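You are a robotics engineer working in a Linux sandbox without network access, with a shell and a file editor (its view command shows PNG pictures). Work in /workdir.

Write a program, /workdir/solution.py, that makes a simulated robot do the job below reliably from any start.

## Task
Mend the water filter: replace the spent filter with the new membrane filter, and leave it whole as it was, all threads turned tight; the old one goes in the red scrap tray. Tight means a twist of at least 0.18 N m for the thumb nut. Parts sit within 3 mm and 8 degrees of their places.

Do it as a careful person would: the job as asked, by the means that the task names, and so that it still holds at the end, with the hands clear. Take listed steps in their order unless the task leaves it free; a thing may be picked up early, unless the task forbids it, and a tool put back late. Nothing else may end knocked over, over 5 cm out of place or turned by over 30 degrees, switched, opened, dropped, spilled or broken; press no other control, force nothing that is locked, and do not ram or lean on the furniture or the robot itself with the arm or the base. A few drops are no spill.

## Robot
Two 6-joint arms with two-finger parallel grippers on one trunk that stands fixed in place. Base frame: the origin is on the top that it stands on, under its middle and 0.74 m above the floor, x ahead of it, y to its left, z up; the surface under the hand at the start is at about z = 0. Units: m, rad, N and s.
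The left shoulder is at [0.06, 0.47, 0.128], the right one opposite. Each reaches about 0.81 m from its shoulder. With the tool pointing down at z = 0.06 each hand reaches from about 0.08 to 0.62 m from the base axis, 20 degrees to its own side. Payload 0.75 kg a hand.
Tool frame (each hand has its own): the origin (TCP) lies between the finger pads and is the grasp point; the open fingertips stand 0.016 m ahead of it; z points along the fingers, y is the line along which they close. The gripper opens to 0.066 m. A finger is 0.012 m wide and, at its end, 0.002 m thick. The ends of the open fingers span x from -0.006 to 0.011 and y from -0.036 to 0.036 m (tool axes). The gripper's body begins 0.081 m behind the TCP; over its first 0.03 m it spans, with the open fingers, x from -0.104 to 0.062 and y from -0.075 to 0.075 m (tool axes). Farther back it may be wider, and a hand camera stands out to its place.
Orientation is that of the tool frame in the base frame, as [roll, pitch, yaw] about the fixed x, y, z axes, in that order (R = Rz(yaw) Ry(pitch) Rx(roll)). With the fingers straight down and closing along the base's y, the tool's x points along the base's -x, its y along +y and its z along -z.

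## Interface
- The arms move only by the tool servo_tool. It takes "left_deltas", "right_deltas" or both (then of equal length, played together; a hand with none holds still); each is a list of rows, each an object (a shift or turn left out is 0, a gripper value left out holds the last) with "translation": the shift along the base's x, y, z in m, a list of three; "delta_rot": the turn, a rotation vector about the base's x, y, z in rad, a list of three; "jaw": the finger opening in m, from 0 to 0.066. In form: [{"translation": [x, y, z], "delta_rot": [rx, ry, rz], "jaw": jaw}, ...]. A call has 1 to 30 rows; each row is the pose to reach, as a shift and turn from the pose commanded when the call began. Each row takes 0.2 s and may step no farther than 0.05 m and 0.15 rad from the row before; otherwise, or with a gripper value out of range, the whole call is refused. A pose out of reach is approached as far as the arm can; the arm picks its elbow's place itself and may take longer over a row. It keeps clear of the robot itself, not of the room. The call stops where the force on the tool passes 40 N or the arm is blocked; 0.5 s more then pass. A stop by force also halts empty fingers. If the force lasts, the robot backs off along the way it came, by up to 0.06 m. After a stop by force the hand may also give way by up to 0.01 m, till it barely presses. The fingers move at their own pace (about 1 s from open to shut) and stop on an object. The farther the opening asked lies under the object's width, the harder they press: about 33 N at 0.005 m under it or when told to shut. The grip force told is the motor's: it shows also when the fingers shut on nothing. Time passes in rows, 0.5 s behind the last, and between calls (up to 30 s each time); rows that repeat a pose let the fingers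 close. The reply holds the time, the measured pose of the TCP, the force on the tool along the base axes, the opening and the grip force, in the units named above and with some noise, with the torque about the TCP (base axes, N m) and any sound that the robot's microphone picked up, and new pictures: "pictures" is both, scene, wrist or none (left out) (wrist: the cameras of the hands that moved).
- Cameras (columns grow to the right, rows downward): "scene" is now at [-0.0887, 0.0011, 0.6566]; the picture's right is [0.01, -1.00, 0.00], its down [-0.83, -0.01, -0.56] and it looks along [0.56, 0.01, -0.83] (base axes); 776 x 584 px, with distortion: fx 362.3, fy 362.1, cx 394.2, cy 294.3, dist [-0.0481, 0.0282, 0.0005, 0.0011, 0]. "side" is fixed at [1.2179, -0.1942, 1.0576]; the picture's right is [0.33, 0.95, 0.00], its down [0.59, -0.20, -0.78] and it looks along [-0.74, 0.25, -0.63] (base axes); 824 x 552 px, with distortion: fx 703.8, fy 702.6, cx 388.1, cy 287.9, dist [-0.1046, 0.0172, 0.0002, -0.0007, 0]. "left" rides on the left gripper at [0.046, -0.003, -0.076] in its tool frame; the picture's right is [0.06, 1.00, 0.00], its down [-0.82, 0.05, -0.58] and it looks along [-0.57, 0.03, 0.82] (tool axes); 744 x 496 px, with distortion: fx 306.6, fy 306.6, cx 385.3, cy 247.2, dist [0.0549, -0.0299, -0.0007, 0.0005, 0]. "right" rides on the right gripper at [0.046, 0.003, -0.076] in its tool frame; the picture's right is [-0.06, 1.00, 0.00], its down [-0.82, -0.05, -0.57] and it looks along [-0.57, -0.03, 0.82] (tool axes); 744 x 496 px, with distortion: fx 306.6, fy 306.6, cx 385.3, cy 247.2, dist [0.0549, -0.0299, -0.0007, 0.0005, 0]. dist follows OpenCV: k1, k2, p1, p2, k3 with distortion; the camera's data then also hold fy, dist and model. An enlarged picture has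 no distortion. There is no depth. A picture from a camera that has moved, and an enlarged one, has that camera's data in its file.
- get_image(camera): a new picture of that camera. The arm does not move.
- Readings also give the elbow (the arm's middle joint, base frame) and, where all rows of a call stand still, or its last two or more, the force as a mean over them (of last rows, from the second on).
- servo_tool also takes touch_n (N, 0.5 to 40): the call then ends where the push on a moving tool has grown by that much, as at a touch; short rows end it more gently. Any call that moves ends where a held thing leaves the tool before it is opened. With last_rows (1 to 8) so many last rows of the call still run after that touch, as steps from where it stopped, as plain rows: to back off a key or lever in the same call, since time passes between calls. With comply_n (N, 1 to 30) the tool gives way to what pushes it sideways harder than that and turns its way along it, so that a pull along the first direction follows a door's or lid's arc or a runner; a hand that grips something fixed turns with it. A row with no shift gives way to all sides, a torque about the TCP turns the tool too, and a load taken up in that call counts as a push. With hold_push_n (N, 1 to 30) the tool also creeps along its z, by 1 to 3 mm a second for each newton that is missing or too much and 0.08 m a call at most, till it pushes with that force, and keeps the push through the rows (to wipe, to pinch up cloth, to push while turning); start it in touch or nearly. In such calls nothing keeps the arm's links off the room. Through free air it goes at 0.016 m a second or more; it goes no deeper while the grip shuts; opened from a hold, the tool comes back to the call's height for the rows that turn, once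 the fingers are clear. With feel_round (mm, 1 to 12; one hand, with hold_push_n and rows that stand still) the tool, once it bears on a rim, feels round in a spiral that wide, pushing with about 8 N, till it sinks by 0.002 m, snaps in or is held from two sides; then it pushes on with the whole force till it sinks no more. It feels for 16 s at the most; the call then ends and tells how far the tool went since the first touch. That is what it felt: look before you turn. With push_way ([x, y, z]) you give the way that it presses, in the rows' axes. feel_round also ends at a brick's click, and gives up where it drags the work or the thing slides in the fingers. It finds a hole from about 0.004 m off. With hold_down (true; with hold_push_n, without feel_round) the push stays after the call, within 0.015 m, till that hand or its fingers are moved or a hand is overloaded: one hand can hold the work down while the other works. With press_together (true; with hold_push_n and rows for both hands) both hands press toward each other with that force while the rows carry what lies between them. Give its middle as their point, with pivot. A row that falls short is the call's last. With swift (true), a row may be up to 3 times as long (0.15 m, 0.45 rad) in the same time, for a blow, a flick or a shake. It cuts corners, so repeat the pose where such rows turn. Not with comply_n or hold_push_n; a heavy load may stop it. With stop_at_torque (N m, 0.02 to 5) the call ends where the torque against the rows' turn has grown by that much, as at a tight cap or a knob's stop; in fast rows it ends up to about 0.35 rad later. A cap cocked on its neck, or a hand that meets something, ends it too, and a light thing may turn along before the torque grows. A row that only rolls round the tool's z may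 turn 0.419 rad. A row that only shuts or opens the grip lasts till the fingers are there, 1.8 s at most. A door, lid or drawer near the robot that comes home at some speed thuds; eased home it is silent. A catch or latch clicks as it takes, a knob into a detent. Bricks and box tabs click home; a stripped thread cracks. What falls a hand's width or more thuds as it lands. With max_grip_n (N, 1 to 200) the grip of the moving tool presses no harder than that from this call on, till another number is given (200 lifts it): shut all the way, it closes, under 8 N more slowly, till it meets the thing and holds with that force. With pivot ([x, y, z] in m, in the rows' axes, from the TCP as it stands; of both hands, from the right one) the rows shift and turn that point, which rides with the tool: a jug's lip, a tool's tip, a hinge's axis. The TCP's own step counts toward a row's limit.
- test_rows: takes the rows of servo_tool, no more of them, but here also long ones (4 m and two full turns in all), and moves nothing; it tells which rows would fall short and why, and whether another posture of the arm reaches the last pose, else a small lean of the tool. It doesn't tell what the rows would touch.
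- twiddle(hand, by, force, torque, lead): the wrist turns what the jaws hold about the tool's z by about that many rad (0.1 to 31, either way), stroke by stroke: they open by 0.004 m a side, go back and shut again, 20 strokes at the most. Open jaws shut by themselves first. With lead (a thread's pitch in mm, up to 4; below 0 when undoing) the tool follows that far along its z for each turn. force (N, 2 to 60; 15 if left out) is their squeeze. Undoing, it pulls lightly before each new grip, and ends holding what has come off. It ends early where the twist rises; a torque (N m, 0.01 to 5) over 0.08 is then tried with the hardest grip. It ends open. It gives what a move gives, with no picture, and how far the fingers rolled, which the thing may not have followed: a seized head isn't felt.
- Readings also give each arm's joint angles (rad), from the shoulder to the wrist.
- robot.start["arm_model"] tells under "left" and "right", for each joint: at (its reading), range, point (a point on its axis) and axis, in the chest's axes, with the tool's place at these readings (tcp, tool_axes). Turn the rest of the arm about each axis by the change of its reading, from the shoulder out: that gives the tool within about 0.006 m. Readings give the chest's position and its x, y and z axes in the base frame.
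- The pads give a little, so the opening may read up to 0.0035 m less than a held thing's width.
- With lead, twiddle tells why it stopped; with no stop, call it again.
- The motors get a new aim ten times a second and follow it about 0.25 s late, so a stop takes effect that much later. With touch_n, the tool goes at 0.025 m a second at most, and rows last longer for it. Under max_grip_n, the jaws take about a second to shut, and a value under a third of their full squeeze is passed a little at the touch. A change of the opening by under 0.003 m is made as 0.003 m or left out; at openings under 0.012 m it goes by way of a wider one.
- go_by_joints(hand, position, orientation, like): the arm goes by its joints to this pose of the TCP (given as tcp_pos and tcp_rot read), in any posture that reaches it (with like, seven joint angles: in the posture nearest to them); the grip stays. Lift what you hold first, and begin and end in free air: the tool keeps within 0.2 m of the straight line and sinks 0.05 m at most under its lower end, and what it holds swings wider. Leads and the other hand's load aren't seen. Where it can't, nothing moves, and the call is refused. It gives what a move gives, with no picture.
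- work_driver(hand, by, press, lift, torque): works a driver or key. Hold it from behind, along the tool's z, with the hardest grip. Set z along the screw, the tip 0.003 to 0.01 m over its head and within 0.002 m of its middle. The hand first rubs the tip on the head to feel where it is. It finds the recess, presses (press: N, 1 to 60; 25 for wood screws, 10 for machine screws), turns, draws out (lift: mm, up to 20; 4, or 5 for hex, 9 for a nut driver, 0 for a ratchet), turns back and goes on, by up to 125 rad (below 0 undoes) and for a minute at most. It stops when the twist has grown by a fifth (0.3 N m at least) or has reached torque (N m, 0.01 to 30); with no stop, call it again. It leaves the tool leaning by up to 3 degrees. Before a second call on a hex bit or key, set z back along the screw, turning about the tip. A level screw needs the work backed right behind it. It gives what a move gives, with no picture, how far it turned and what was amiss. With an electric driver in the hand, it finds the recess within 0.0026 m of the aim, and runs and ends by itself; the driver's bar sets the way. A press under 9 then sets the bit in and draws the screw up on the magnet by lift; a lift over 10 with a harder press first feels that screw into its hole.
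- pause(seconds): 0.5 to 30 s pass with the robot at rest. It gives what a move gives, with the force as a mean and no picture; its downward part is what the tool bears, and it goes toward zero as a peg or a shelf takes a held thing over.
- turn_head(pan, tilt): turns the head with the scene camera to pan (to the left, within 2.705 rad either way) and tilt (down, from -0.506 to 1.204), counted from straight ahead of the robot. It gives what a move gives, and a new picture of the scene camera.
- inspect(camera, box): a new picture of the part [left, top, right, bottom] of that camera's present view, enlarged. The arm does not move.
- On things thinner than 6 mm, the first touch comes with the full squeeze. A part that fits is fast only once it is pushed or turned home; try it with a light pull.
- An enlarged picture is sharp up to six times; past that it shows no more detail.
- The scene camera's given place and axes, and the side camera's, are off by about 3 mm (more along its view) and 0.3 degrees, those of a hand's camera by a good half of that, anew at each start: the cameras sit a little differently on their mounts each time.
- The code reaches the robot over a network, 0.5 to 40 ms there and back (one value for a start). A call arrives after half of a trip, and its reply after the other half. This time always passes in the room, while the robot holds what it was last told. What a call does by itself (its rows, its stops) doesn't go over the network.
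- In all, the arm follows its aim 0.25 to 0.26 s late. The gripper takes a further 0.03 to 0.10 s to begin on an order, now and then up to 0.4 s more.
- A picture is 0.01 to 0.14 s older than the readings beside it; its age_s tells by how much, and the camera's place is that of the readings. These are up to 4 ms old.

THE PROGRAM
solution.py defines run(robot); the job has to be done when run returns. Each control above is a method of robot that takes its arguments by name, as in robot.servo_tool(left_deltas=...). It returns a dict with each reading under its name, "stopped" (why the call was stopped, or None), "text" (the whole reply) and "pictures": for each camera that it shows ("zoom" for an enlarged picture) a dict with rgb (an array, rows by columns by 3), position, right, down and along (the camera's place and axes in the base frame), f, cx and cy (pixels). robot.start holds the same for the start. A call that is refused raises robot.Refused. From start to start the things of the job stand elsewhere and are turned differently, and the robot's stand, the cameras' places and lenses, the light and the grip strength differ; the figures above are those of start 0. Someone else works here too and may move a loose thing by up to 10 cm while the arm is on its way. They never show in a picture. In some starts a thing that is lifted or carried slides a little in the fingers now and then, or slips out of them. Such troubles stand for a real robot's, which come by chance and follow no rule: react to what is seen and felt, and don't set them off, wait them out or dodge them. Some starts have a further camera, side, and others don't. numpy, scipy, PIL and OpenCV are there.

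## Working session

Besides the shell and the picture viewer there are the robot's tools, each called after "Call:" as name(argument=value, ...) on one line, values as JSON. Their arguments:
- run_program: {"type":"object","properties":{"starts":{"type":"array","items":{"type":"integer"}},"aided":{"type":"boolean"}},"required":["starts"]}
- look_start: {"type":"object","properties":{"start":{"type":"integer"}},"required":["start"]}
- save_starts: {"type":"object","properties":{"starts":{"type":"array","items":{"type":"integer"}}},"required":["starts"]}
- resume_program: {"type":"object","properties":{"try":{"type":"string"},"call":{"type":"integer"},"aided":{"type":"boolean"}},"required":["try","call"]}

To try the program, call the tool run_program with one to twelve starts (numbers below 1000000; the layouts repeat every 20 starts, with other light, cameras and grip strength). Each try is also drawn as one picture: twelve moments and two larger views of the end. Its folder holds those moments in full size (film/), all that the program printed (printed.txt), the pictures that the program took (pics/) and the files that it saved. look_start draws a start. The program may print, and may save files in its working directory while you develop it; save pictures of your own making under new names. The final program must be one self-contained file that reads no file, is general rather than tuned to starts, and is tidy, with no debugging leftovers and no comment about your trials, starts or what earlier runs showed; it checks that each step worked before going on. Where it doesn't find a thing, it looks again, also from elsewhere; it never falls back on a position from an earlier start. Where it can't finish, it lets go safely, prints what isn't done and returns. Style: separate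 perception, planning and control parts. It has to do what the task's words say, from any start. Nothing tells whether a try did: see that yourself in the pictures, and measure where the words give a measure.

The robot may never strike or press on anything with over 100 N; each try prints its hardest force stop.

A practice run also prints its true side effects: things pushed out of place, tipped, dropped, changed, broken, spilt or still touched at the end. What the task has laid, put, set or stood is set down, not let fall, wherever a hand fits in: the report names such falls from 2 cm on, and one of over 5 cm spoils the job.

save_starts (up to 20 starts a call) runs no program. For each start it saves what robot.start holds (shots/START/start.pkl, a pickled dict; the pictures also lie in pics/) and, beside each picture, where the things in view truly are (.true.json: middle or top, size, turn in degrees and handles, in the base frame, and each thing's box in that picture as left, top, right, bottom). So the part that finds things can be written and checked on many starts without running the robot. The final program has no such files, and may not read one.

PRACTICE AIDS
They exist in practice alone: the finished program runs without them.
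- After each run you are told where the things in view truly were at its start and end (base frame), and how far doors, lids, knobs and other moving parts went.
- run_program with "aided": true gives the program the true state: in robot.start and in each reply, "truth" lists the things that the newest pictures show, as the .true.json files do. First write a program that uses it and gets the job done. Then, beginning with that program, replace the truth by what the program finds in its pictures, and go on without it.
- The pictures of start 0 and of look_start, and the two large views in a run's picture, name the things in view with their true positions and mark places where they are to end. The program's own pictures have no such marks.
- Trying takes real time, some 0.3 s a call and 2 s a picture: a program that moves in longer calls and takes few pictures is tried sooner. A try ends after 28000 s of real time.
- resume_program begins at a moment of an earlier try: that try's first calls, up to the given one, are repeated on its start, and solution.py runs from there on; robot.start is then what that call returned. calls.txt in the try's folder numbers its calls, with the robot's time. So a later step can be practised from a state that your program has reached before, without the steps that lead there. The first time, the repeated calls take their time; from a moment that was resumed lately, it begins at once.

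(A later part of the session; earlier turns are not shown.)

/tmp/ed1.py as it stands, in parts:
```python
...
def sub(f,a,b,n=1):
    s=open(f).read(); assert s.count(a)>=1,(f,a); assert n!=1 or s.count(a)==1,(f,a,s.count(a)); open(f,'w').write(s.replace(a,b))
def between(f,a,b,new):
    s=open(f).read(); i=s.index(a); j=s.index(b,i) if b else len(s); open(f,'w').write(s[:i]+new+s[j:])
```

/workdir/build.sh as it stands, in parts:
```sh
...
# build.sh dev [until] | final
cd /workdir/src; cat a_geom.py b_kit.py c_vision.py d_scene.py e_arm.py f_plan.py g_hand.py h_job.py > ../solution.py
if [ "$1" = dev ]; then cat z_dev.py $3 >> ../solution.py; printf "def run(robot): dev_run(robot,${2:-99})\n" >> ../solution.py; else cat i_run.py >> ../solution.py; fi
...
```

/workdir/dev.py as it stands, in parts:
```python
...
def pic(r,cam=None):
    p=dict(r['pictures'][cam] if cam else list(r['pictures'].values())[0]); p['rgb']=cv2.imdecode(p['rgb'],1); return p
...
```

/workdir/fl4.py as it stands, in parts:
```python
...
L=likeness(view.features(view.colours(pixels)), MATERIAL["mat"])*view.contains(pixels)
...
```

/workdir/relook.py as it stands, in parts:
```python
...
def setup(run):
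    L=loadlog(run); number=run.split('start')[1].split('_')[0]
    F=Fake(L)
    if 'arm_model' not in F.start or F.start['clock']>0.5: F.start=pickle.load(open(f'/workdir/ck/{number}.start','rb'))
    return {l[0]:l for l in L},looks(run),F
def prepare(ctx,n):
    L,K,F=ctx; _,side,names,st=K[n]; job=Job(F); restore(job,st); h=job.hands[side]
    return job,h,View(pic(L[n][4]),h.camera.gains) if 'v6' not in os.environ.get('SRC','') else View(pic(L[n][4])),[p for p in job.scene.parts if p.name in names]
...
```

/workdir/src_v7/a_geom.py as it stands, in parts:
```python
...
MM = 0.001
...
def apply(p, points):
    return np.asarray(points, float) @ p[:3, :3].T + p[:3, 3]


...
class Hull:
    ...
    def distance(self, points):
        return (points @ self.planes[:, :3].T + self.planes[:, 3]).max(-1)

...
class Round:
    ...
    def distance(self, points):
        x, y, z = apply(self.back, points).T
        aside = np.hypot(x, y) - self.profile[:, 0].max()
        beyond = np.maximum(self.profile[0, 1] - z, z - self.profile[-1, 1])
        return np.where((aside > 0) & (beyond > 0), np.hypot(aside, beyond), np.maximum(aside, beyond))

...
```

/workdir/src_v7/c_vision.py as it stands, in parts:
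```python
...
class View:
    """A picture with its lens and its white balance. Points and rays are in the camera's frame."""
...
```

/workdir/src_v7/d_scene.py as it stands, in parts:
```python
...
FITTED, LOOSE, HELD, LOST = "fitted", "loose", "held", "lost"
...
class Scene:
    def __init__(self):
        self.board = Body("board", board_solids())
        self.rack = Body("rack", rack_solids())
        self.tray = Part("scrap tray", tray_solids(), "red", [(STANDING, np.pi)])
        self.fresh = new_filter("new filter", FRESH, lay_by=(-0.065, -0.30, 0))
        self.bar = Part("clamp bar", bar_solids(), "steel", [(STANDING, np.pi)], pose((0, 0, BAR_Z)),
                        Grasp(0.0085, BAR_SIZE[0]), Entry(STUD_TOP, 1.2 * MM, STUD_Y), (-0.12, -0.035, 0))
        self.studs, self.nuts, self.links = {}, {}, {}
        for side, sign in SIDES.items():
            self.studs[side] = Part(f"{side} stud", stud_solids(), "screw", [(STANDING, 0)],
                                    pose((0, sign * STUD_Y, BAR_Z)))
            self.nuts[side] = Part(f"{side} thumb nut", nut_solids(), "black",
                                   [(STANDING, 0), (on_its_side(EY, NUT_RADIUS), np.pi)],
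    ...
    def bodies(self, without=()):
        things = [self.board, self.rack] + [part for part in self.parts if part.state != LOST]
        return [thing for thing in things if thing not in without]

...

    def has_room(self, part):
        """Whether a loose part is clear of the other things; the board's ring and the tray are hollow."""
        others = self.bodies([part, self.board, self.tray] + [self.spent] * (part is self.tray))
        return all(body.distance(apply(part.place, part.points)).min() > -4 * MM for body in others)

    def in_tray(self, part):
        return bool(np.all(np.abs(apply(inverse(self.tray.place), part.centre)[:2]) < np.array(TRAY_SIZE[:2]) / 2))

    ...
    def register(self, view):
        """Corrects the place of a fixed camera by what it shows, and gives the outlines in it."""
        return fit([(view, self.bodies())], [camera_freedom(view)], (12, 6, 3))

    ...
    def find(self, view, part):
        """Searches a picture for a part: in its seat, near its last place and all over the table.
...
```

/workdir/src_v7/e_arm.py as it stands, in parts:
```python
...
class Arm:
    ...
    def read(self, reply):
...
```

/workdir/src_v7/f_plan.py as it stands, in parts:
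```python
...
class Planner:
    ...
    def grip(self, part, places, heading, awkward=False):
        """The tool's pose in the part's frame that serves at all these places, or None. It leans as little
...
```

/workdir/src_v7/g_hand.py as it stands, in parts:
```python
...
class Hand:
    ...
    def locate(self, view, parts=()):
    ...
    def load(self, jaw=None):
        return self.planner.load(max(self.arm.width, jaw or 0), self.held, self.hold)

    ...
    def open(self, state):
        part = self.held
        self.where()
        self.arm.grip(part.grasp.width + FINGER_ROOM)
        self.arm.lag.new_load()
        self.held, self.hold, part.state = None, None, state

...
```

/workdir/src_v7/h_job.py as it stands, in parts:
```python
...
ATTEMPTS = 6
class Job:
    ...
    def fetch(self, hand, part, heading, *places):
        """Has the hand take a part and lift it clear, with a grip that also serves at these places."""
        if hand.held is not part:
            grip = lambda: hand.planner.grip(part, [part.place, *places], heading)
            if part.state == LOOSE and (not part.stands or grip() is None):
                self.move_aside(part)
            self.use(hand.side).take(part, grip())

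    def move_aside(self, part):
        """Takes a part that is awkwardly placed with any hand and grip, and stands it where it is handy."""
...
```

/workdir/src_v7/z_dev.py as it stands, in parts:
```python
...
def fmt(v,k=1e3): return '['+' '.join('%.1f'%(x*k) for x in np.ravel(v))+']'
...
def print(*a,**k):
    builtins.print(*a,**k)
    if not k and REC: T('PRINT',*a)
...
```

```bash
cd /workdir && cat src/e_arm.py src/f_plan.py
```

```text
# ======================================================================================
# Control: the soft arms. Their readings are corrected by what the hand cameras show
# ======================================================================================

JOINTS = [0, 1, 3, 4, 5, 6]
BASE, SHOULDER, ELBOW, FOREARM, WRIST, ROLL = range(6)
STIFFNESS = np.array([45.0, 125.0, 225.0, 10.0, 37.0, 10.0])
# The elbow's bend: the least on any move, on the planned way, and at a planned grip
LEAST_BEND, FAIR_BEND, EASY_BEND = 0.25, 0.45, 0.65
LEAST_WRIST, ROLL_RANGE = 0.35, 2.9
WIDE_OPEN, ROW_TIME, MOST_ROWS = 0.066, 0.2, 30


class Trouble(Exception):
    """A step that did not work."""


class Chain:
    """The joints of one arm, with what is wrong in them: joint zeros, link lengths and a local rest."""

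    SPREAD = np.r_[[3 * DEG] * 6, [5 * MM] * 3, [1.5 * MM] * 9, [0.7 * MM] * 3, [0.15 * DEG] * 3]
    LOCAL = slice(18, 24)

    def __init__(self, model, chest, sign):
        self.sign = sign
        self.zero = np.array(model["at"])[JOINTS]
        self.limits = np.array(model["range"])[JOINTS]
        self.points = apply(chest, np.array(model["point"])[JOINTS])
        self.axes = unit(np.array(model["axis"])[JOINTS]) @ chest[:3, :3].T
        self.tool = chest @ pose(model["tcp"], Rotation.from_matrix(np.array(model["tool_axes"]).T).as_matrix())
        self.errors = np.zeros(len(self.SPREAD))
        self.cover = np.diag(self.SPREAD ** 2)

    def forward(self, joints, true=True):
        """The tool's pose, and how it changes with each error (the first six: with each joint)."""
        errors = self.errors if true else np.zeros_like(self.errors)
        rotation, shift = np.eye(3), errors[6:9].copy()
        points, axes, links = [], [], [rotation]
        for number, angle in enumerate(joints + errors[:6] - self.zero):
            points.append(rotation @ self.points[number] + shift)
            axes.append(rotation @ self.axes[number])
            rotation = rotation @ turn(self.axes[number] * angle)
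            shift = points[-1] - rotation @ self.points[number]
            if number in (1, 2, 5):
                shift = shift + rotation @ errors[6 + 3 * len(links):9 + 3 * len(links)]
                links.append(rotation)
        tool = pose(shift, rotation) @ self.tool
        axes = np.array(axes)
        slopes = np.hstack([np.vstack([np.cross(axes, tool[:3, 3] - points).T, axes.T]),
                            np.vstack([np.hstack(links), np.zeros((3, 12))]), np.eye(6)])
        return nudged(tool, errors[self.LOCAL]), slopes

    def solve(self, goal, joints):
        """The joint angles near the given ones that put the tool at the goal, or None."""
        for _ in range(25):
            tool, slopes = self.forward(joints)
            miss, slopes = difference(goal, tool), slopes[:, :6]
            if norm(miss) < 2e-6:
                return joints
            step = np.linalg.solve(slopes.T @ slopes + 1e-6 * np.eye(6), slopes.T @ miss)
            joints = joints + step * min(1.0, 0.35 / np.abs(step).max())
        return None

    def posture(self, goal, near=None, bend=LEAST_BEND):
        """Comfortable joint angles for a goal, or None."""
        if near is None:
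            azimuth = np.arctan2(*(goal[:3, 3] - self.points[BASE])[1::-1])
            near = np.array([-self.sign * azimuth, 0.3, 1.1, 0, 1.5, self.sign * wrapped(heading_of(goal) - azimuth)])
        joints = self.solve(goal, near)
        if joints is None or joints[ELBOW] < bend or joints[WRIST] < LEAST_WRIST:
            return None
        return joints if self.in_range(joints, 0.05) else None

    def in_range(self, joints, margin=0.0):
        return bool(np.all((joints >= self.limits[:, 0] + margin) & (joints <= self.limits[:, 1] - margin)))

    def line(self, start, joints, goal, count):
        """Poses and joint angles along a straight line, eased in and out; None if out of reach."""
        last = self.posture(goal, joints if norm(difference(goal, start)[3:]) < 0.5 else None)
        last = self.posture(goal) if last is None else last
        if last is None:
            return None
        spin = self.sign * (last[ROLL] - joints[ROLL] - last[BASE] + joints[BASE])
        spin += wrapped(yaw_of(goal[:3, :3] @ start[:3, :3].T) - spin)
        tip = turn_vector(turn(-EZ * spin) @ goal[:3, :3] @ start[:3, :3].T)
        path = []
        for share in np.sin(np.linspace(0, np.pi / 2, count + 1)[1:]) ** 2:
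            tool = pose(start[:3, 3] + share * (goal - start)[:3, 3],
                        turn(EZ * spin * share) @ turn(tip * share) @ start[:3, :3])
            found = self.solve(tool, path[-1][1] if path else joints)
            if found is None or not self.in_range(found):
                return None
            path.append((tool, found))
        return path

    def travel(self, joints_moved):
        """The local rest is forgotten as the arm leaves the place where it was seen."""
        keep = np.ones(len(self.errors))
        keep[self.LOCAL] = np.exp(-0.03 - 1.5 * norm(joints_moved[:5]) - 0.4 * abs(joints_moved[5]))
        self.errors = self.errors * keep
        self.cover = self.cover * np.outer(keep, keep) + np.diag((1 - keep ** 2) * self.SPREAD ** 2)

    def doubt(self, joints):
        """How far the tool may be from where it is believed, as a covariance."""
        slopes = self.forward(joints)[1]
        return slopes @ self.cover @ slopes.T

    def distrust(self):
        """What has been learnt may be wrong."""
        self.cover = self.cover + np.diag((0.25 * self.SPREAD) ** 2)

    def learn(self, joints, seen, cover):
        """Takes in that, all told, the tool is at this pose, with this covariance."""
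        doubt = self.doubt(joints)
        gain = self.cover @ self.forward(joints)[1].T @ np.linalg.inv(doubt)
        for _ in range(4):
            self.errors = self.errors + gain @ difference(seen, self.forward(joints)[0])
        self.cover = self.cover + gain @ (cover - doubt) @ gain.T
        self.cover = (self.cover + self.cover.T) / 2


class Lag:
    """How far the joints stay behind their aims: by a sag under load, and by friction against their way."""

    SAG = np.array([0, 0.049, 0.018, 0, 0, 0])
    FRICTION = np.array([2.5, 18.5, 5.5, 1.5, 3.3, 3.0]) * 1e-3
    SCATTER = np.array([1.5, 2.0, 3.0, 2.2, 2.3, 2.4]) * 1e-3
    DRIFT = np.array([0.1, 1.0, 0.5, 0.5, 0.5, 0.2]) * 1e-3

    def __init__(self):
        self.bias, self.friction = np.zeros(6), self.FRICTION.copy()
        self.cover = np.array([np.diag([4 * drift, 0.25 * friction]) ** 2
                               for drift, friction in zip(self.DRIFT, self.FRICTION)])

    @staticmethod
    def loaded(slopes):
        """The shoulder's friction grows with its lever."""
        return np.r_[1, 0.11 + abs(slopes[2, SHOULDER]) / 0.47, 1, 1, 1, 1]

    def expected(self, slopes, way):
        return self.SAG * slopes[2, :6] + self.bias + self.friction * self.loaded(slopes) * way

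    def new_load(self):
        self.cover[:, 0, 0] += (5 * self.DRIFT) ** 2

    def learn(self, slopes, way, surprise):
        """Takes in by how much the joints that moved stayed further behind than expected."""
        for joint in np.flatnonzero((way != 0) & (np.abs(surprise) < 0.03)):
            cover = self.cover[joint] + np.diag([self.DRIFT[joint], 0.03 * self.FRICTION[joint]]) ** 2
            row = np.array([1, (way * self.loaded(slopes))[joint]])
            gain = cover @ row / (row @ cover @ row + self.SCATTER[joint] ** 2)
            self.bias[joint] += gain[0] * surprise[joint]
            self.friction[joint] = max(self.friction[joint] + gain[1] * surprise[joint], 0)
            self.cover[joint] = cover - np.outer(gain, row @ cover)


class Arm:
    """Moves one hand. Poses are true ones; the joints' lag and wanted forces are fed forward."""

    def __init__(self, robot, side, arms):
        self.robot, self.side, self.arms = robot, side, arms
        arms.append(self)
        self.sign = 1 if side == "left" else -1
        chest = pose(robot.start["chest position"], np.array(robot.start["chest axes"]).T)
        self.chain = Chain(robot.start["arm_model"][side], chest, self.sign)
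        self.lag = Lag()
        self.heard = ""
        self.joints = np.array(robot.start[f"{side}_joint angles"])[JOINTS]
        self.read(robot.start)
        self.aim, self.anchored = self.joints.copy(), False

    @property
    def pose(self):
        return self.chain.forward(self.joints)[0]

    def told(self, joints):
        return self.chain.forward(joints, true=False)[0]

    def read(self, reply):
        value = lambda name: np.array(reply[f"{self.side}_{name}"], float)
        told = pose(value("tcp_pos"), Rotation.from_euler("xyz", value("tcp_rot")).as_matrix())
        joints = self.blend(told, value("joint angles")[JOINTS])
        self.chain.travel(joints - self.joints)
        self.joints = joints
        self.torque = value("torque")
        self.width = float(value("grip_width"))
        self.heard += str(reply.get("heard") or "")

    def call(self, tool, aim, **arguments):
        """Runs a tool that leaves the motors at this aim. A stop on the way changes the aims of all arms."""
        try:
            reply = tool(**arguments)
        except self.robot.Refused as refusal:
            raise Trouble(f"a move of the {self.side} arm was refused: {refusal}") from refusal
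        self.read(reply)
        self.aim = aim
        if reply.get("stopped"):
            for arm in self.arms:
                arm.aim, arm.anchored = arm.aim_for(arm.joints), False
            raise Trouble(f"the {self.side} arm was {reply['stopped']}")

    def blend(self, told, joints):
        """The joint angles that suit both the told pose and the coarser told angles."""
        tool, slopes = self.chain.forward(joints, true=False)
        weights = np.r_[1, 1, 1, 0.15, 0.15, 0.15]
        slopes = slopes[:, :6] * weights[:, None]
        miss = difference(told, tool) * weights
        return joints + np.linalg.solve(slopes.T @ slopes + 0.05 ** 2 * np.eye(6), slopes.T @ miss)

    def aim_for(self, joints, way=0.0):
        return joints + self.lag.expected(self.chain.forward(joints)[1], way)

    def anchor(self):
        """Gives the motors a known aim, from which all later rows count. The hand must be in free air."""
        aim = self.aim_for(self.joints)
        told = self.told(aim)
        self.call(self.robot.go_by_joints, aim, hand=self.side, position=told[:3, 3].tolist(),
                  orientation=Rotation.from_matrix(told[:3, :3]).as_euler("xyz").tolist(),
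                  like=np.insert(aim, 2, 0).tolist())
        self.anchored = True

    def play(self, aims, jaw=None):
        """Sends joint aims to the motors as rows of tool poses, in steps that the rows allow."""
        steps = []
        for last, aim in zip([self.aim] + aims, aims):
            step = difference(self.told(aim), self.told(last))
            if np.abs(aim - last)[:ROLL].max() < 1e-9:
                count = abs(aim - last)[ROLL] / 0.41
            else:
                count = max(norm(step[:3]) / 0.045, norm(step[3:]) / 0.135, abs(aim - last)[ROLL] / 0.2)
            count = max(int(np.ceil(count)), 1)
            steps += [last + (aim - last) * (k + 1) / count for k in range(count)]
        for batch in np.array_split(steps, -(-len(steps) // MOST_ROWS)):
            base = self.told(self.aim)
            rows = [difference(self.told(aim), base) for aim in batch]
            rows = [{"translation": row[:3].tolist(), "delta_rot": row[3:].tolist()} for row in rows]
            if jaw is not None:
                rows[0]["jaw"] = float(np.clip(jaw, 0, WIDE_OPEN))
            self.call(self.robot.servo_tool, batch[-1], **{f"{self.side}_deltas": rows})

    def follow(self, path, jaw=None, free=True, insist=0.0):
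        """Runs through joint angles; each aim leads by the friction of the joints that move.
        A joint that has not yielded to its present lead keeps up to 'insist' more of it."""
        aims, reached, way = [], self.joints, np.zeros(6)
        for joints in path:
            moving = np.abs(joints - reached) > 6e-4
            way = np.where(moving, np.sign(joints - reached), way)
            reached = np.where(moving, joints, reached)
            more = np.clip(way * (self.aim - self.aim_for(self.joints, way)), 0, insist) if insist else 0
            aims.append(self.aim_for(reached, way) + way * more)
        before = self.joints
        self.play(aims + aims[-1:], jaw)
        if free and self.anchored:
            slopes = self.chain.forward(self.joints)[1]
            surprise = self.aim - self.joints - self.lag.expected(slopes, way)
            self.lag.learn(slopes, way * (np.abs(self.joints - before) > 2e-3), surprise)

    def path_to(self, goal, speed, start=None):
        """Poses and joint angles, one for each row, along a straight line from (pose, joints) to the goal."""
        tool, joints = start or (self.pose, self.joints)
        last = self.chain.posture(goal)
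        swing = max(norm(difference(goal, tool)[3:]), 0 if last is None else abs(last - joints)[ROLL])
        count = int(np.ceil(max(norm((goal - tool)[:3, 3]) / (speed * ROW_TIME), swing / 0.1, 1)))
        return self.chain.line(tool, joints, goal, count + (count > 1))

    def move(self, goal, speed=0.05, free=True):
        path = self.path_to(goal, speed)
        if path is None:
            raise Trouble(f"the {self.side} hand cannot reach {goal[:3, 3].round(3)}")
        self.follow([joints for _, joints in path], free=free)

    def miss(self, goal, point, tolerance):
        """How far a point of the tool and its axes are from the goal, in tolerances, and the slopes of that."""
        tool, slopes = self.chain.forward(self.joints)
        slopes = slopes[:, :6].copy()
        slopes[:3] += np.cross(slopes[3:].T, tool[:3, :3] @ point).T
        return difference(goal @ pose(point), tool @ pose(point)) / tolerance, slopes / tolerance[:, None]

    def settle(self, goal, point, tolerance):
        """Small corrections, by as few joints as will do, till a point of the tool is where the goal has it."""
        for attempt in range(8):
            miss, slopes = self.miss(goal, point, tolerance)
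            if max(norm(miss[:2]), abs(miss[2]), norm(miss[3:5]), abs(miss[5])) < 1:
                return
            choices = []
            for used in itertools.product((0, 1), repeat=6):
                columns = slopes * used
                step = np.linalg.solve(columns.T @ columns + np.eye(6) / 0.05 ** 2, columns.T @ miss)
                scatter = np.sum((columns * Lag.SCATTER) ** 2)
                choices.append((norm(miss - columns @ step) ** 2 + 0.5 * scatter + 1e3 * (not any(used)), step))
            self.follow([self.joints + min(choices, key=lambda choice: choice[0])[1]], insist=0.008 * (attempt > 0))

    def pushing(self, force):
        """The aim at which the tool pushes with this force. The shoulder drives and the other joints brace;
< truncated lines 297-321 >
...perty
    def winding(self):
        """The angle of the last joint; it grows as the tool turns clockwise, seen from above."""
        return -self.sign * self.joints[ROLL]

    def wind(self, winding, force=np.zeros(3), dwell=0):
        """Turns the last joint alone while the tool pushes with a force, and stays there for some rows."""
        start = self.pushing(force)
        self.play([start] + [np.r_[start[:ROLL], -self.sign * winding]] * (1 + dwell))

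    def twist(self):
        """The clockwise torque on what the fingers hold, by the motor's torque and by the joint's lag."""
        lag = self.sign * (self.joints - self.aim)[ROLL] * STIFFNESS[ROLL]
        return (lag + self.torque[2]) / 2 - self.lag.friction[ROLL] * STIFFNESS[ROLL]


def pointing_down(heading):
    """A tool rotation with the fingers straight down. At heading 0 the hand's camera looks ahead."""
    return turn(EZ * heading) @ np.diag([-1.0, 1.0, -1.0])


def heading_of(tool):
    return float(np.arctan2(-tool[0, 1], tool[1, 1]))


# ======================================================================================
# Planning: grips, free ways, and places to put parts down
# ======================================================================================

PAD, FINGERTIPS = np.array([0.0025, 0.0, 0.009]), np.array([0.0037, 0.0, 0.0163])
FINGER_ROOM = 0.016
HOVER = 0.045
TRAVEL_SPEED, TRAVEL_ROOM = 0.13, 0.015


def keep_outs(scene):
    """The robot's own mast and shoulders, and the leaflet that leans back beyond the board."""
    robot = mast_foot_solids() + [Round([(0.04, 0), (0.04, 0.8)], "hidden", pose((0.015, 0, 0)), False)]
    robot += [Round([(0.10, 0), (0.10, 0.2)], "hidden", pose((0.06, 0.47 * sign, 0)), False) for sign in (-1, 1)]
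    beyond = Hull([(MAT_SIZE[0] / 2 + x, y, z) for x, z in ((0.005, 0), (0.165, 0.28), (0.6, 0.28), (0.6, 0))
                   for y in (-0.8, 0.8)], "hidden", False)
    return [Body("robot", robot), Body("beyond the board", [beyond], scene.board.place)]


def ground_of(scene):
    """The table, with the board on it."""
    return Body("ground", [block(3, 3, -0.1, 0, "hidden", traced=False), *scene.board.solids], scene.board.place)


def across(first, second, height):
    """The upright frame midway between two points, with its y along the line to the first."""
    middle, line = (first + second) / 2, first - second
    return upright((*middle[:2], height), np.arctan2(-line[0], line[1]))


def lift_of(part):
    """How far a part is lifted to be clear of its seat."""
    return max(HOVER, part.entry.height - part.seat[2, 3] + 0.025)


def drawn_back(tool, distance):
    """The tool, shifted upwards in the plane of its fingers."""
    closing = tool[:3, 1]
    return shifted(tool, distance * unit(EZ - closing * closing[2]))


class Groping:
    """Where to feel next for a seat that is not quite where it is seen; each miss rules some places out.
    A place is a shift along x and y, and the shift that a turn gives to the part's openings."""

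    def __init__(self, entry):
        self.entry = entry
        spread = np.outer(np.linspace(0.3, 1.5, 400), [1, 1, 0.6 * (entry.span > 0)]) * MM
        self.places = np.random.default_rng(0).normal(size=spread.shape) * spread
        self.odds = np.ones(len(spread))
        self.scale = np.array([1, 1, entry.span])

    def enters(self, tried):
        x, y, spin = np.moveaxis(np.abs(tried[..., None, :] - self.places), -1, 0)
        return 1 / (1 + (np.hypot(x + spin, y) / self.entry.play) ** 4)

    def next_step(self):
        x, y, spin = self.places[np.argmax(self.enters(self.places) @ self.odds)]
        return np.array([x, y, 0, 0, 0, spin / (self.entry.span or 1)])

    def missed(self, step):
        self.odds *= 1 - 0.8 * self.enters(step[[0, 1, 5]] * self.scale)


class Planner:
    def __init__(self, scene, arm):
        self.scene, self.arm = scene, arm
        self.rack_points = scene.rack.skin()
        self.gripper = Body("gripper", gripper_solids())
        self.gripper_points = self.gripper.skin(0.02)

    def load(self, opening, part=None, hold=None):
        """What moves with the tool, as bodies in the tool's frame."""
        bodies = [Body("hand", gripper_solids() + finger_bulk(opening))]
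        return bodies + ([Body(part.name, part.solids, hold)] if part else [])

    def clearance(self, tools, load, without=(), ground=True, also=()):
        """The least distance from the load to anything else, for each pose of the tool."""
        things = [part for part in self.scene.parts if part.state in (FITTED, LOOSE) and part not in without]
        things += also
        points = np.vstack([apply(self.scene.rack.place, self.rack_points)]
                           + [apply(part.place, part.points) for part in things]
                           + [apply(arm.pose, self.gripper_points) for arm in self.scene.arms if arm is not self.arm])
        corners = np.vstack([apply(body.place, body.skin(0.04)) for body in load])
        walls = keep_outs(self.scene) + [ground_of(self.scene)] * ground
        least = []
        for tool in tools:
            near = apply(inverse(tool), points[norm(points - tool[:3, 3]) < 0.25])
            least.append(min([body.distance(near).min(initial=1.0) for body in load]
                             + [wall.distance(apply(tool, corners)).min() for wall in walls]))
        return np.array(least)

    def reaches(self, tool, lift=0.0, bend=FAIR_BEND):
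        return all(self.arm.chain.posture(raised(tool, height), bend=bend) is not None for height in {lift, 0.0})

    def inwards(self, tool):
        return unit((self.arm.chain.points[BASE] - tool[:3, 3]) * (1, 1, 0))

    def outward_heading(self, point):
        """The heading at which the wrist need not roll."""
        return float(np.arctan2(*(point - self.arm.chain.points[BASE])[1::-1]))

    def within_reach(self, tool):
        """The pose, drawn towards the shoulder as far as is needed to reach it."""
        nearer = (shifted(tool, self.inwards(tool) * distance) for distance in np.arange(0, 0.12, 0.015))
        return next(filter(self.reaches, nearer), tool)

    def way_out(self, loaded):
        """A pose above the present one, or None. Where the reach ends the hand leans; a loaded one only a little."""
        tool = self.arm.pose
        axis = np.cross(EZ, self.inwards(tool))
        if loaded:
            options = [(raised(tool, HOVER * share), lean)
                       for share, lean in ((1, 0), (1, 4), (0.6, 0), (1, 8), (0.3, 0))]
        else:
            options = [(drawn_back(tool, HOVER), lean) for lean in range(0, 30, 4)]
        goals = (nudged(goal, np.r_[0, 0, 0, axis * lean * DEG]) for goal, lean in options)
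        return next(filter(self.reaches, goals), None)

    def grip(self, part, places, heading, awkward=False):
        """The tool's pose in the part's frame that serves at all these places, or None. It leans as little
        as it can, and at the last place its camera looks as nearly along the heading as it can."""
        ways = np.arange(0, 360, 15) if part.round else (90, 270)
        leans = np.arange(-60, 65, 5) if awkward else np.arange(-35, 40, 5)
        sways = np.arange(-60, 70, 10) if awkward and part.grasp.pipe else [0]
        options = []
        for way, lean, sway in grid(ways, leans, sways) * DEG:
            rotation = turn(EY * sway) @ pointing_down(way) @ turn(-EY * lean)
            grip = pose(EZ * part.grasp.height, rotation) @ pose(EZ * (-2 * MM if sway else part.grasp.depth) - PAD)
            askew = abs(np.arcsin((places[0] @ grip)[2, 1]))
            astray = abs(wrapped(heading_of(places[-1] @ grip) - heading))
            cost = abs(lean) + 0.05 * (lean < 0) + 2 * askew + 0.2 * astray
            options += [(cost, EASY_BEND, grip), (cost + 0.2, FAIR_BEND, grip)]
        load = self.load(part.grasp.width + FINGER_ROOM)
        for _, bend, grip in sorted(options, key=lambda option: option[0]):
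            tools = [place @ grip for place in places]
            if all(self.reaches(tool, lift_of(part), bend) for tool in tools) and self.roomy(tools, load, part):
                return grip
        return None

    def roomy(self, tools, load, part):
        """Whether the gripper's body has room at these poses and above them, and the fingers just above them."""
        corners = np.vstack([apply(tool, solid.corners) for solid in load[0].solids for tool in tools])
        return (ground_of(self.scene).distance(corners).min() > -3 * MM
                and self.scene.ring().distance(corners).min() > 2 * MM
                and self.clearance(tools + [drawn_back(tool, HOVER) for tool in tools], [self.gripper]).min() > 0.008
                and self.clearance([drawn_back(tool, 0.008) for tool in tools], load, [part], False).min() > 0.002)

    def slides(self, bar):
        """The shifts, shortest first, that take the bar over the top it lies on to where it can be gripped."""
        scene = self.scene
        things = scene.bodies([bar]) + keep_outs(scene)
        outline = apply(raised(bar.place, MM), bar.points[::8])
        gaps = lambda shift: np.array([thing.distance(outline + shift).min() for thing in things])
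        least = np.minimum(gaps(0) - 0.5 * MM, 3 * MM)
        tool = bar.place @ pose(EZ * bar.grasp.height, pointing_down(np.pi / 2)) @ pose(-PAD)
        shifts = grid(np.arange(-14, 15) * 0.005, np.arange(-6, 7) * 0.03, [0])
        for shift in sorted(shifts, key=lambda shift: norm(shift * (1, 0.5, 0))):
            if ((scene.mat_margin(bar.centre + shift) > 0.015) == (bar.place[2, 3] > MAT_TOP / 2)
                    and self.clearance([shifted(tool, shift)], [self.gripper], [bar])[0] > 0.016
                    and all(np.all(gaps(shift * share) > least) for share in (0.25, 0.5, 0.75, 1))):
                yield shift

    def hook(self, bar, shift):
        """The tool's pose in the bar's frame, with the shut fingertips at a hole, that serves for this shift."""
        around = np.arange(0, 360, 45) * DEG
        options = grid(SLOT_YS, around, around, np.arange(0, 40, 5) * DEG)
        for y, heading, way, lean in sorted(options, key=lambda option: option[3] + 3 * abs(option[0])):
            rotation = turn(lean * turn(EZ * way)[:, 0]) @ pointing_down(heading)
            hook = pose((0, y, BAR_SIZE[2]), rotation) @ pose(-FINGERTIPS)
            tools = [bar.place @ hook, shifted(bar.place @ hook, shift)]
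            if all(self.reaches(tool, HOVER) for tool in tools) and self.roomy(tools, self.load(0), bar):
                return hook
        return None

    def route(self, goal, load):
        """Joint angles that take the load to the goal: straight, over the top, or in front of the rack."""
        start = self.arm.pose
        room = min(TRAVEL_ROOM, 0.75 * self.clearance([start, goal], load).min())
        if room < -1 * MM:
            raise Trouble(f"the {self.arm.side} hand is not free to travel")
        options = [[goal]]
        for rise in (-1.0, 0.0, 0.03, 0.06, 0.10, 0.15, 0.20):
            height = max(start[2, 3], goal[2, 3]) + rise
            high = [self.within_reach(raised(tool, max(height - tool[2, 3], 0))) for tool in (start, goal)]
            options += [[high[0], goal], [high[1], goal], high + [goal]]
            for lane in self.scene.rack.place[0, 3] - np.array([0.072, 0.10, 0.13]):
                ahead = [shifted(tool, EX * min(lane - tool[0, 3], 0)) for tool in high]
                options += [[high[0], *ahead, high[1], goal], [high[0], ahead[0], high[1], goal],
                            [high[0], ahead[1], high[1], goal]]
        known = {}
        length = lambda stops: sum(0.03 * (step > MM) + step for step in
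                                   norm(np.diff([tool[:3, 3] for tool in [start] + stops], axis=0)))
        for stops in sorted(options, key=length):
            path = [(start, self.arm.joints)]
            for stop in stops:
                if stop is not goal and norm(difference(stop, path[-1][0])) < MM:
                    continue
                key = (path[-1][0].round(5).tobytes(), stop.round(5).tobytes())
                if key not in known:
                    line = self.arm.path_to(stop, TRAVEL_SPEED, path[-1])
                    clear = line and self.clearance([tool for tool, _ in line], load).min() >= room
                    known[key] = line if clear else None
                if known[key] is None:
                    break
                path += known[key] + known[key][-1:] * (stop is not goal)
            else:
                return [joints for _, joints in path[1:]]
        raise Trouble(f"the {self.arm.side} hand has no free way to {goal[:3, 3].round(3)}")

    def viewpoint(self, point, headings, load):
        """A free pose of the tool from which its camera looks down at a point, along one of these headings."""
        for height, back in ((0.06, 0.04), (0.06, 0.01), (0.12, 0.04), (0.20, 0.06)):
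            for heading in headings:
                tool = pose(point + EZ * height, pointing_down(heading)) @ pose(EX * back)
                if self.reaches(tool) and self.clearance([tool], load)[0] > TRAVEL_ROOM:
                    return tool
        raise Trouble(f"the {self.arm.side} hand has no view of {point.round(3)}")

    def parking(self, part, grip, taken=()):
        """A free place for a part where this grip can set it down; 'taken' are things yet to be put down."""
        scene = self.scene
        liked = apply(scene.rack.place, part.lay_by)
        others = [scene.rack, scene.ring(), *taken, *scene.loose(), *keep_outs(scene)]
        outline = part.points[::max(len(part.points) // 60, 1)]
        options = []
        for x, y, spin in grid(np.arange(-0.24, 0.06, 0.01), np.arange(-0.45, 0.46, 0.01),
                               [0] if part is scene.bar else [0, -np.pi / 2, np.pi / 2, np.pi]):
            place = scene.board.place @ upright((x, y, 0), spin - heading_of(grip) * part.round)
            margins = scene.mat_margin(apply(place, outline))
            if margins.min() > 0.006 or margins.max() < -0.025:
                place[2, 3] = MAT_TOP * (margins.min() > 0)
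                hard_to_see = margins.min() < 0 and part.material != "black"
                options.append((norm(place[:2, 3] - liked[:2]) + 0.01 * abs(spin) + 0.12 * hard_to_see, place))
        load = self.load(part.grasp.width + FINGER_ROOM)
        for _, place in sorted(options, key=lambda option: option[0]):
            points, tool = apply(place, outline), place @ grip
            if (all(thing.distance(points).min() > 0.018 for thing in others)
                    and self.reaches(tool, 2 * HOVER, EASY_BEND)
                    and self.clearance([tool, drawn_back(tool, HOVER)], load, ground=False, also=taken).min() > 0.014):
                return place
        raise Trouble(f"there is no room to put the {part.name} down")
```

```bash
cd /workdir && cat relook.py; cat > t60.py <<'E'
exec(open('/workdir/relook.py').read().split("if __name__")[0])
def recs(f):
    with open(f,'rb') as fh:
        while True:
            try: yield pickle.load(fh)
            except EOFError: return
ims=[]
for n,tag,name,kw,q in recs('runs/018_start84/log.pkl'):
    if n in (262,339,354,366,367,369):
        for t in q.get('truth',[]):
            if t['name'] in('clamp bar','pipe link','filter rack'): print(n,t['name'],t['centre'],t['yaw'])
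        for c,p in q['pictures'].items():
            if n in (339,354,367,369): ims.append(cv2.resize(cv2.imdecode(p['rgb'],1)[...,::-1],(744,496)))
cv2.imwrite('v/a.png',np.vstack([np.hstack(ims[:2]),np.hstack(ims[2:4])]))
E
python3 t60.py
```

```text
"""relook.py RUN N [N...]: redo the logged looks with the present code and draw them"""
import sys,os,pickle,glob
import numpy as np
from PIL import Image
np.set_printoptions(precision=2,suppress=True,linewidth=200)
src=''.join(open(f'/workdir/{os.environ.get("SRC","src")}/{f}.py').read() for f in 'a_geom b_kit c_vision d_scene e_arm f_plan g_hand h_job z_dev'.split())
exec(compile(src,'src','exec'))
D={}; exec(open('/workdir/dev.py').read(),D); loadlog,pic,tile=D['loadlog'],D['pic'],D['tile']
D.update({k:v for k,v in globals().items() if k in('Outline','cast','apply','inverse')}); draw=D['draw']
class Fake:
    Refused=Exception
    def __init__(s,L):
        s.start=dict(L[0][4]); s.start['pictures']={c:pic(L[0][4],c) for c in L[0][4]['pictures']}
def looks(run):
    out={}
    with open(sorted(glob.glob(f'/workdir/runs/{run}*/looks.pkl'))[0],'rb') as f:
        while True:
            try: l=pickle.load(f); out[l[0]]=l
            except EOFError: return out
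def setup(run):
    L=loadlog(run); number=run.split('start')[1].split('_')[0]
    F=Fake(L)
    if 'arm_model' not in F.start or F.start['clock']>0.5: F.start=pickle.load(open(f'/workdir/ck/{number}.start','rb'))
    return {l[0]:l for l in L},looks(run),F
def prepare(ctx,n):
    L,K,F=ctx; _,side,names,st=K[n]; job=Job(F); restore(job,st); h=job.hands[side]
    return job,h,View(pic(L[n][4]),h.camera.gains) if 'v6' not in os.environ.get('SRC','') else View(pic(L[n][4])),[p for p in job.scene.parts if p.name in names]
if __name__=='__main__':
    ctx=setup(sys.argv[1]); ims=[]
    for n in map(int,sys.argv[2:]):
        job,h,view,parts=prepare(ctx,n); pre=h.arm.pose
        ok=h.locate(view,parts); print(n,ok,fpose(difference(h.arm.pose,pre)),[(b.name,)+agreement(h.outlines,[b]) for b in job.scene.bodies() if agreement(h.outlines,[b])[1]])
        ims.append(draw(view,job.scene.bodies()+[h.fingers],scale=1))
    tile(ims,min(2,len(ims)),'/workdir/v/relook.png')
262 clamp bar [0.249, -0.053, 0.014] -90.0
262 pipe link [0.178, 0.137, 0.026] 90.0
262 pipe link [0.108, -0.277, 0.017] -91.0
262 filter rack [0.318, -0.055, 0.093] -90.0
339 clamp bar [0.241, -0.058, 0.014] -88.0
339 pipe link [0.178, 0.137, 0.026] 90.0
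339 pipe link [0.108, -0.277, 0.017] -91.0
339 filter rack [0.318, -0.055, 0.093] -90.0
354 clamp bar [0.221, -0.068, 0.014] -91.0
354 pipe link [0.178, 0.137, 0.026] 90.0
354 pipe link [0.108, -0.277, 0.017] -91.0
354 filter rack [0.318, -0.055, 0.093] -90.0
366 clamp bar [0.208, -0.067, 0.014] -88.0
366 pipe link [0.176, 0.138, 0.026] 85.0
366 pipe link [0.108, -0.277, 0.017] -91.0
366 filter rack [0.318, -0.055, 0.093] -90.0
367 clamp bar [0.208, -0.067, 0.014] -88.0
367 pipe link [0.176, 0.138, 0.026] 85.0
367 pipe link [0.108, -0.277, 0.017] -91.0
367 filter rack [0.318, -0.055, 0.093] -90.0
369 clamp bar [0.208, -0.067, 0.014] -88.0
369 pipe link [0.176, 0.138, 0.026] 85.0
369 pipe link [0.108, -0.277, 0.017] -91.0
369 filter rack [0.318, -0.055, 0.093] -90.0
```

View /workdir/v/a.png

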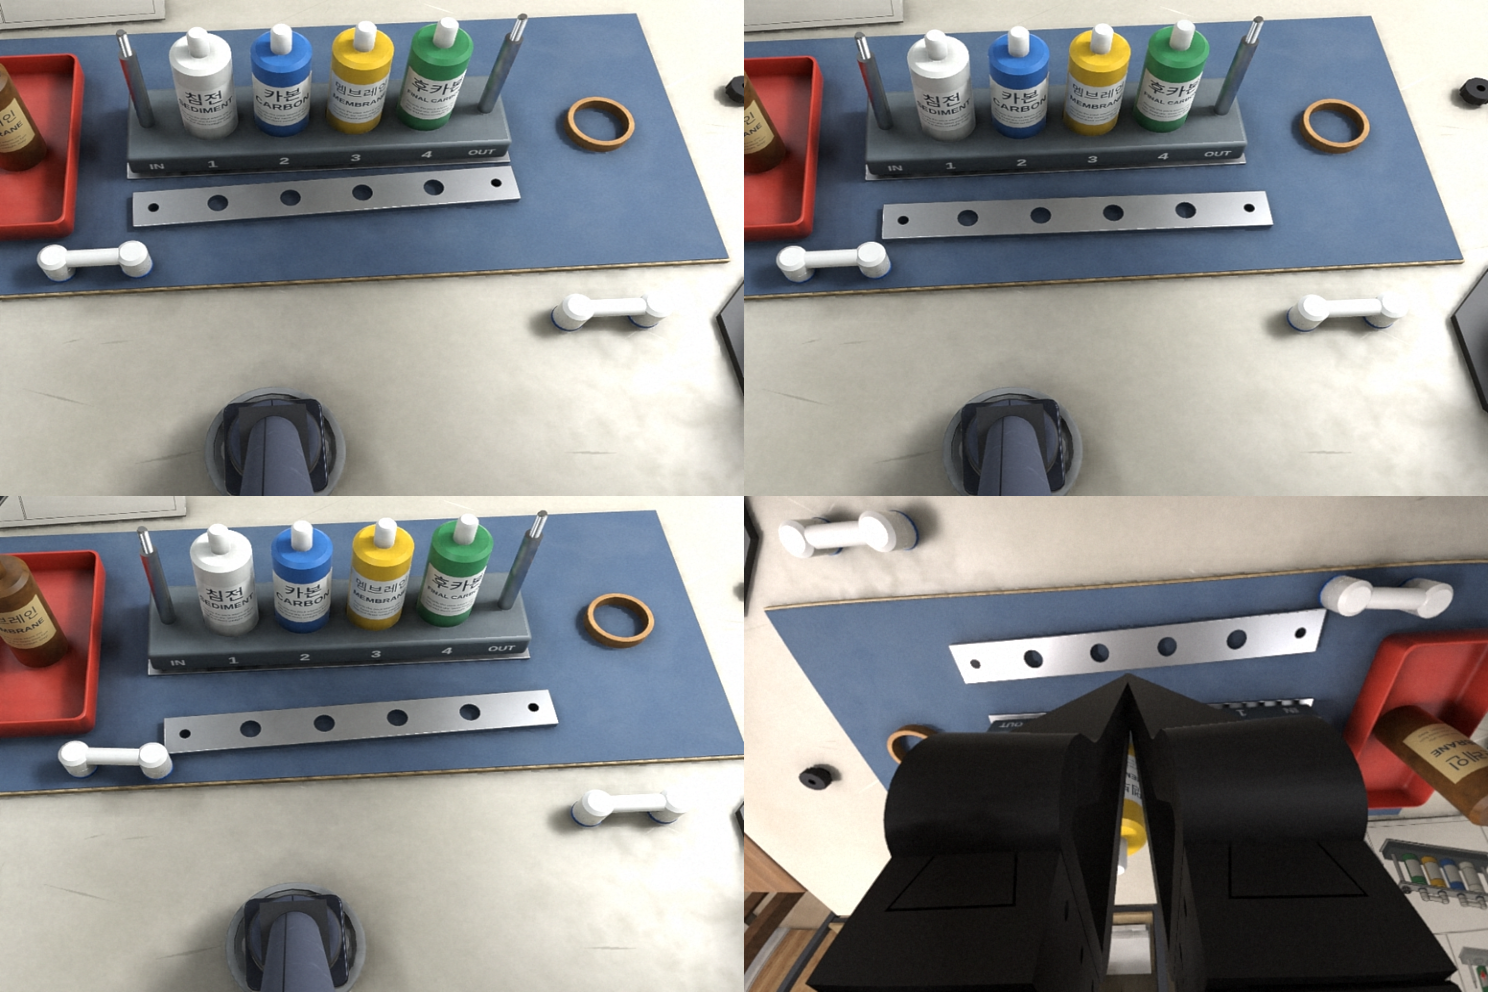

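```bash
cd /workdir && export OMP_NUM_THREADS=1 && cat > t61.py <<'E'
exec(open('/workdir/relook.py').read().split("if __name__")[0])
ctx=setup('018_start84'); L=ctx[0]
job,h,view,parts=prepare(ctx,369); S=job.scene; h.locate(view,[])
old=Scene.has_room
def hr(s,part):
    r=old(s,part); print('   trial',fmt(part.centre-S.board.place[:3,3]),'room',r,[(b.name,round(float(b.distance(apply(part.place,part.points)).min())*1e3,1),round(float(np.mean(b.distance(apply(part.place,part.points))<-2*MM)),3)) for b in s.bodies([part,s.board]) if b.distance(apply(part.place,part.points)).min()<0],LAST); return r
Scene.has_room=hr
oa=agreement
def agreement(o,b):
    global LAST; LAST=oa(o,b); return LAST
p0=S.bar.place
print(S.find(view,S.bar))
S.bar.place=p0; S.bar.state=LOST
v=View(pic(L[366][4]),job.head.gains); S.register(v); z=View(pic(L[367][4]),job.head.gains); z.place=v.place
print(S.find(z,S.bar))
E
python3 t61.py
```

```text
   trial [-101.9 -12.6 13.5] room False [('left pipe link', -4.4, 0.004)] (0.9313186813186813, 339)
   trial [-101.9 -12.6 13.5] room False [('left pipe link', -4.4, 0.004)] (0.9338842975206612, 339)
   trial [-99.6 -75.5 13.5] room True [] (0.6620498614958449, 239)
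   trial [-101.9 -12.6 13.5] room False [('left pipe link', -4.4, 0.004)] (0.9340659340659341, 340)
   trial [-99.6 -75.5 13.5] room True [] (0.6620498614958449, 239)
True
   trial [-102.1 -12.4 13.5] room False [('left pipe link', -4.4, 0.004)] (0.7713414634146342, 253)
   trial [-102.2 -12.4 13.5] room False [('left pipe link', -4.4, 0.004)] (0.8090909090909091, 267)
False
```

```bash
cd /workdir/src && export OMP_NUM_THREADS=1 && cat > /tmp/e2.py <<'E'
exec(open('/tmp/ed1.py').read())
between('d_scene.py','    def has_room(self, part):','    def in_tray(self, part):','''    def has_room(self, part):
        """Whether a loose part at most grazes the other things; the board's ring and the tray are hollow."""
        others = self.bodies([part, self.board, self.tray] + [self.spent] * (part is self.tray))
        return all(np.mean(body.distance(apply(part.place, part.points)) < -4 * MM) < 0.02 for body in others)

''')
sub('h_job.py','''            if part.state == LOOSE and (not part.stands or grip() is None):
                self.move_aside(part)
            self.use''','''            for _ in range(ATTEMPTS):
                if part.state != LOOSE or (part.stands and grip() is not None):
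                    break
                self.move_aside(part)
            self.use''')
sub('f_plan.py','least = np.minimum(gaps(0) - 0.5 * MM, 3 * MM)','least = np.minimum(gaps(0) - 0.5 * MM, 8 * MM)')
E
python3 /tmp/e2.py; cd ..; python3 t61.py | grep -v "^ "; cat mc7.py; for r in runs/018_start*; do echo $r $(grep -c MISSED $r/trace.txt) $(grep -c "look False" $r/trace.txt); grep "label +-" $r/trace.txt | sed 's/new filter//' | cut -c1-110; done
```

```text
True
True
"""dropped things"""
exec(open('/workdir/mc.py').read().split("if __name__")[0])
import collections,time
rng=np.random.default_rng(0)
for step in map(int,sys.argv[1].split(',')):
    tally=collections.Counter(); bad=[]; t0=time.time()
    for number in (53,54,64,68):
        job=job_at(number,'012',step); S=job.scene; n=0
        part,side,heading,place=cases(job)[step] if step!=6 else (S.spent,'left',-np.pi/3,S.tray.place@pose(EZ*TRAY_FLOOR))
        a,b=(part.centre,place[:3,3]); part.state=LOOSE
        while n<int(sys.argv[2]):
            c=a+rng.random()*(b-a)+rng.normal(size=3)*.05+(-.05*(step in(6,7)),0,0)
            rest=part.rests[1][0] if rng.random()<(.8 if step in(6,7,13,14) else .2) else np.eye(4)
            p=upright((0,0,0),rng.uniform(-np.pi,np.pi))@rest; part.place=shifted(p,(c-apply(p,part.middle))*(1,1,0))
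            m=S.mat_margin(apply(part.place,part.points))
            if m.max()>0 and S.mat_margin(part.centre)<0.003: continue
            part.place=raised(part.place,MAT_TOP*(m.max()>0)); pts=apply(part.place,part.points)
            if min(b_.distance(pts+EZ*.002).min() for b_ in S.bodies([part,S.board])+[S.ring()]+keep_outs(S))<0.001: continue
            n+=1; r=plan(job,part,side,heading,place); tally[r]+=1
            if r not in('direct','aside'): bad.append((number,r,((part.centre-S.rack.place[:3,3])[:2]*1e3).round().tolist(),'stands' if part.stands else part.place[:2,2].round(1).tolist()))
    print(step,part.name,dict(tally),'%.0fs'%(time.time()-t0)); [print('   ',b) for b in bad[:12]]; sys.stdout.flush()
runs/018_start78 0 7
#19 t31    label +-0  err[0.8 0.0 -0.5] z9.0 tilt 0.0/0 yaw 0.4/0
#303 t463    label +-0  err[0.6 0.2 -0.5] z9.0 tilt 0.0/0 yaw 0.4/0
#333 t499    label +-48  err[0.1 0.1 -0.5] z23.0 tilt 0.1/0 yaw 32.2/0
#335 t504    label +-0  err[0.4 -0.1 -0.5] z23.0 tilt 0.1/0 yaw 2.2/0
runs/018_start79 1 7
#17 t26    label +-0 :-
#288 t443    label +-0  err[-0.0 -0.0 -0.5] z9.0 tilt 0.0/0 yaw -119.9/241
#318 t484    label +-2  err[-0.7 0.8 -0.5] z23.0 tilt 0.1/0 yaw 4.6/2
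#332 t500    label +-2  err[-0.7 0.9 -0.5] z23.0 tilt 0.1/0 yaw -1.3/-2
runs/018_start80 0 6
#17 t26    label +-0 :-
#290 t440    label +-0  err[0.5 0.2 -0.5] z9.0 tilt 0.0/0 yaw -0.8/0
#325 t479    label +-0  err[-0.2 0.0 -0.5] z23.0 tilt 0.0/0 yaw 2.8/2
runs/018_start81 0 6
#17 t26    label +-0 :-
#276 t430    label +-0  err[0.4 0.1 -0.5] z9.0 tilt 0.0/0 yaw -0.9/0
#307 t466    label +-2  err[-0.6 0.4 -0.5] z23.0 tilt 0.0/0 yaw 2.5/2
runs/018_start82 0 6
#17 t27    label +-0 :-
#286 t442    label +-0  err[0.4 0.2 -0.5] z9.0 tilt 0.0/0 yaw -0.9/0
#317 t479    label +-0  err[0.2 0.2 -0.5] z23.0 tilt 0.0/0 yaw 2.0/1
runs/018_start83 0 6
#17 t26    label +-0 :-
#307 t462    label +-0  err[1.0 0.2 -0.5] z9.0 tilt 0.0/0 yaw -0.9/0
#337 t498    label +-0  err[0.3 -0.0 -0.5] z23.0 tilt 0.0/0 yaw 2.5/2
runs/018_start84 9 4
#17 t26    label +-0  err[0.2 -0.1 -0.5] z9.0 tilt 0.0/0 yaw -0.5/0
#292 t452    label +-0  err[0.5 0.3 -0.5] z9.0 tilt 0.0/0 yaw -0.5/0
#322 t487    label +-0  err[-0.1 0.0 -0.5] z23.0 tilt 0.1/0 yaw 2.0/0
runs/018_start85 0 6
#17 t26    label +-0 :-
#300 t449    label +-0  err[-0.0 0.1 -0.5] z9.0 tilt 0.0/0 yaw -0.5/0
#334 t488    label +-0  err[-0.1 0.4 -0.5] z23.0 tilt 0.1/0 yaw 2.3/1
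runs/018_start86 0 6
#17 t26    label +-0 :-
#291 t446    label +-0  err[-1.1 0.1 -0.5] z9.0 tilt 0.0/0 yaw -0.9/0
#321 t481    label +-0  err[-0.4 0.2 -0.5] z23.0 tilt 0.1/0 yaw 4.0/1
#335 t497    label +-2  err[-0.5 0.2 -0.5] z23.0 tilt 0.0/0 yaw -1.9/-3
runs/018_start87 0 6
#17 t27    label +-2 :-
#284 t449    label +-2  err[-1.8 0.1 -0.5] z9.0 tilt 0.0/0 yaw 0.3/0
#320 t491    label +-2  err[-1.0 0.8 -0.5] z23.0 tilt 0.0/0 yaw 1.2/-1
runs/018_start88 0 8
#17 t26    label +-0 :-
#292 t453    label +-0  err[0.5 -0.0 -0.5] z9.0 tilt 0.0/0 yaw 68.0/67
#323 t492    label +-0  err[0.1 0.4 -0.5] z23.0 tilt 0.0/0 yaw 1.8/-1
runs/018_start89 0 6
#17 t27    label +-0 :-
#293 t450    label +-2  err[-0.1 0.2 -0.5] z9.0 tilt 0.0/0 yaw 0.6/0
#324 t486    label +-0  err[-0.9 0.1 -0.5] z23.0 tilt 0.0/0 yaw -0.0/-1
```

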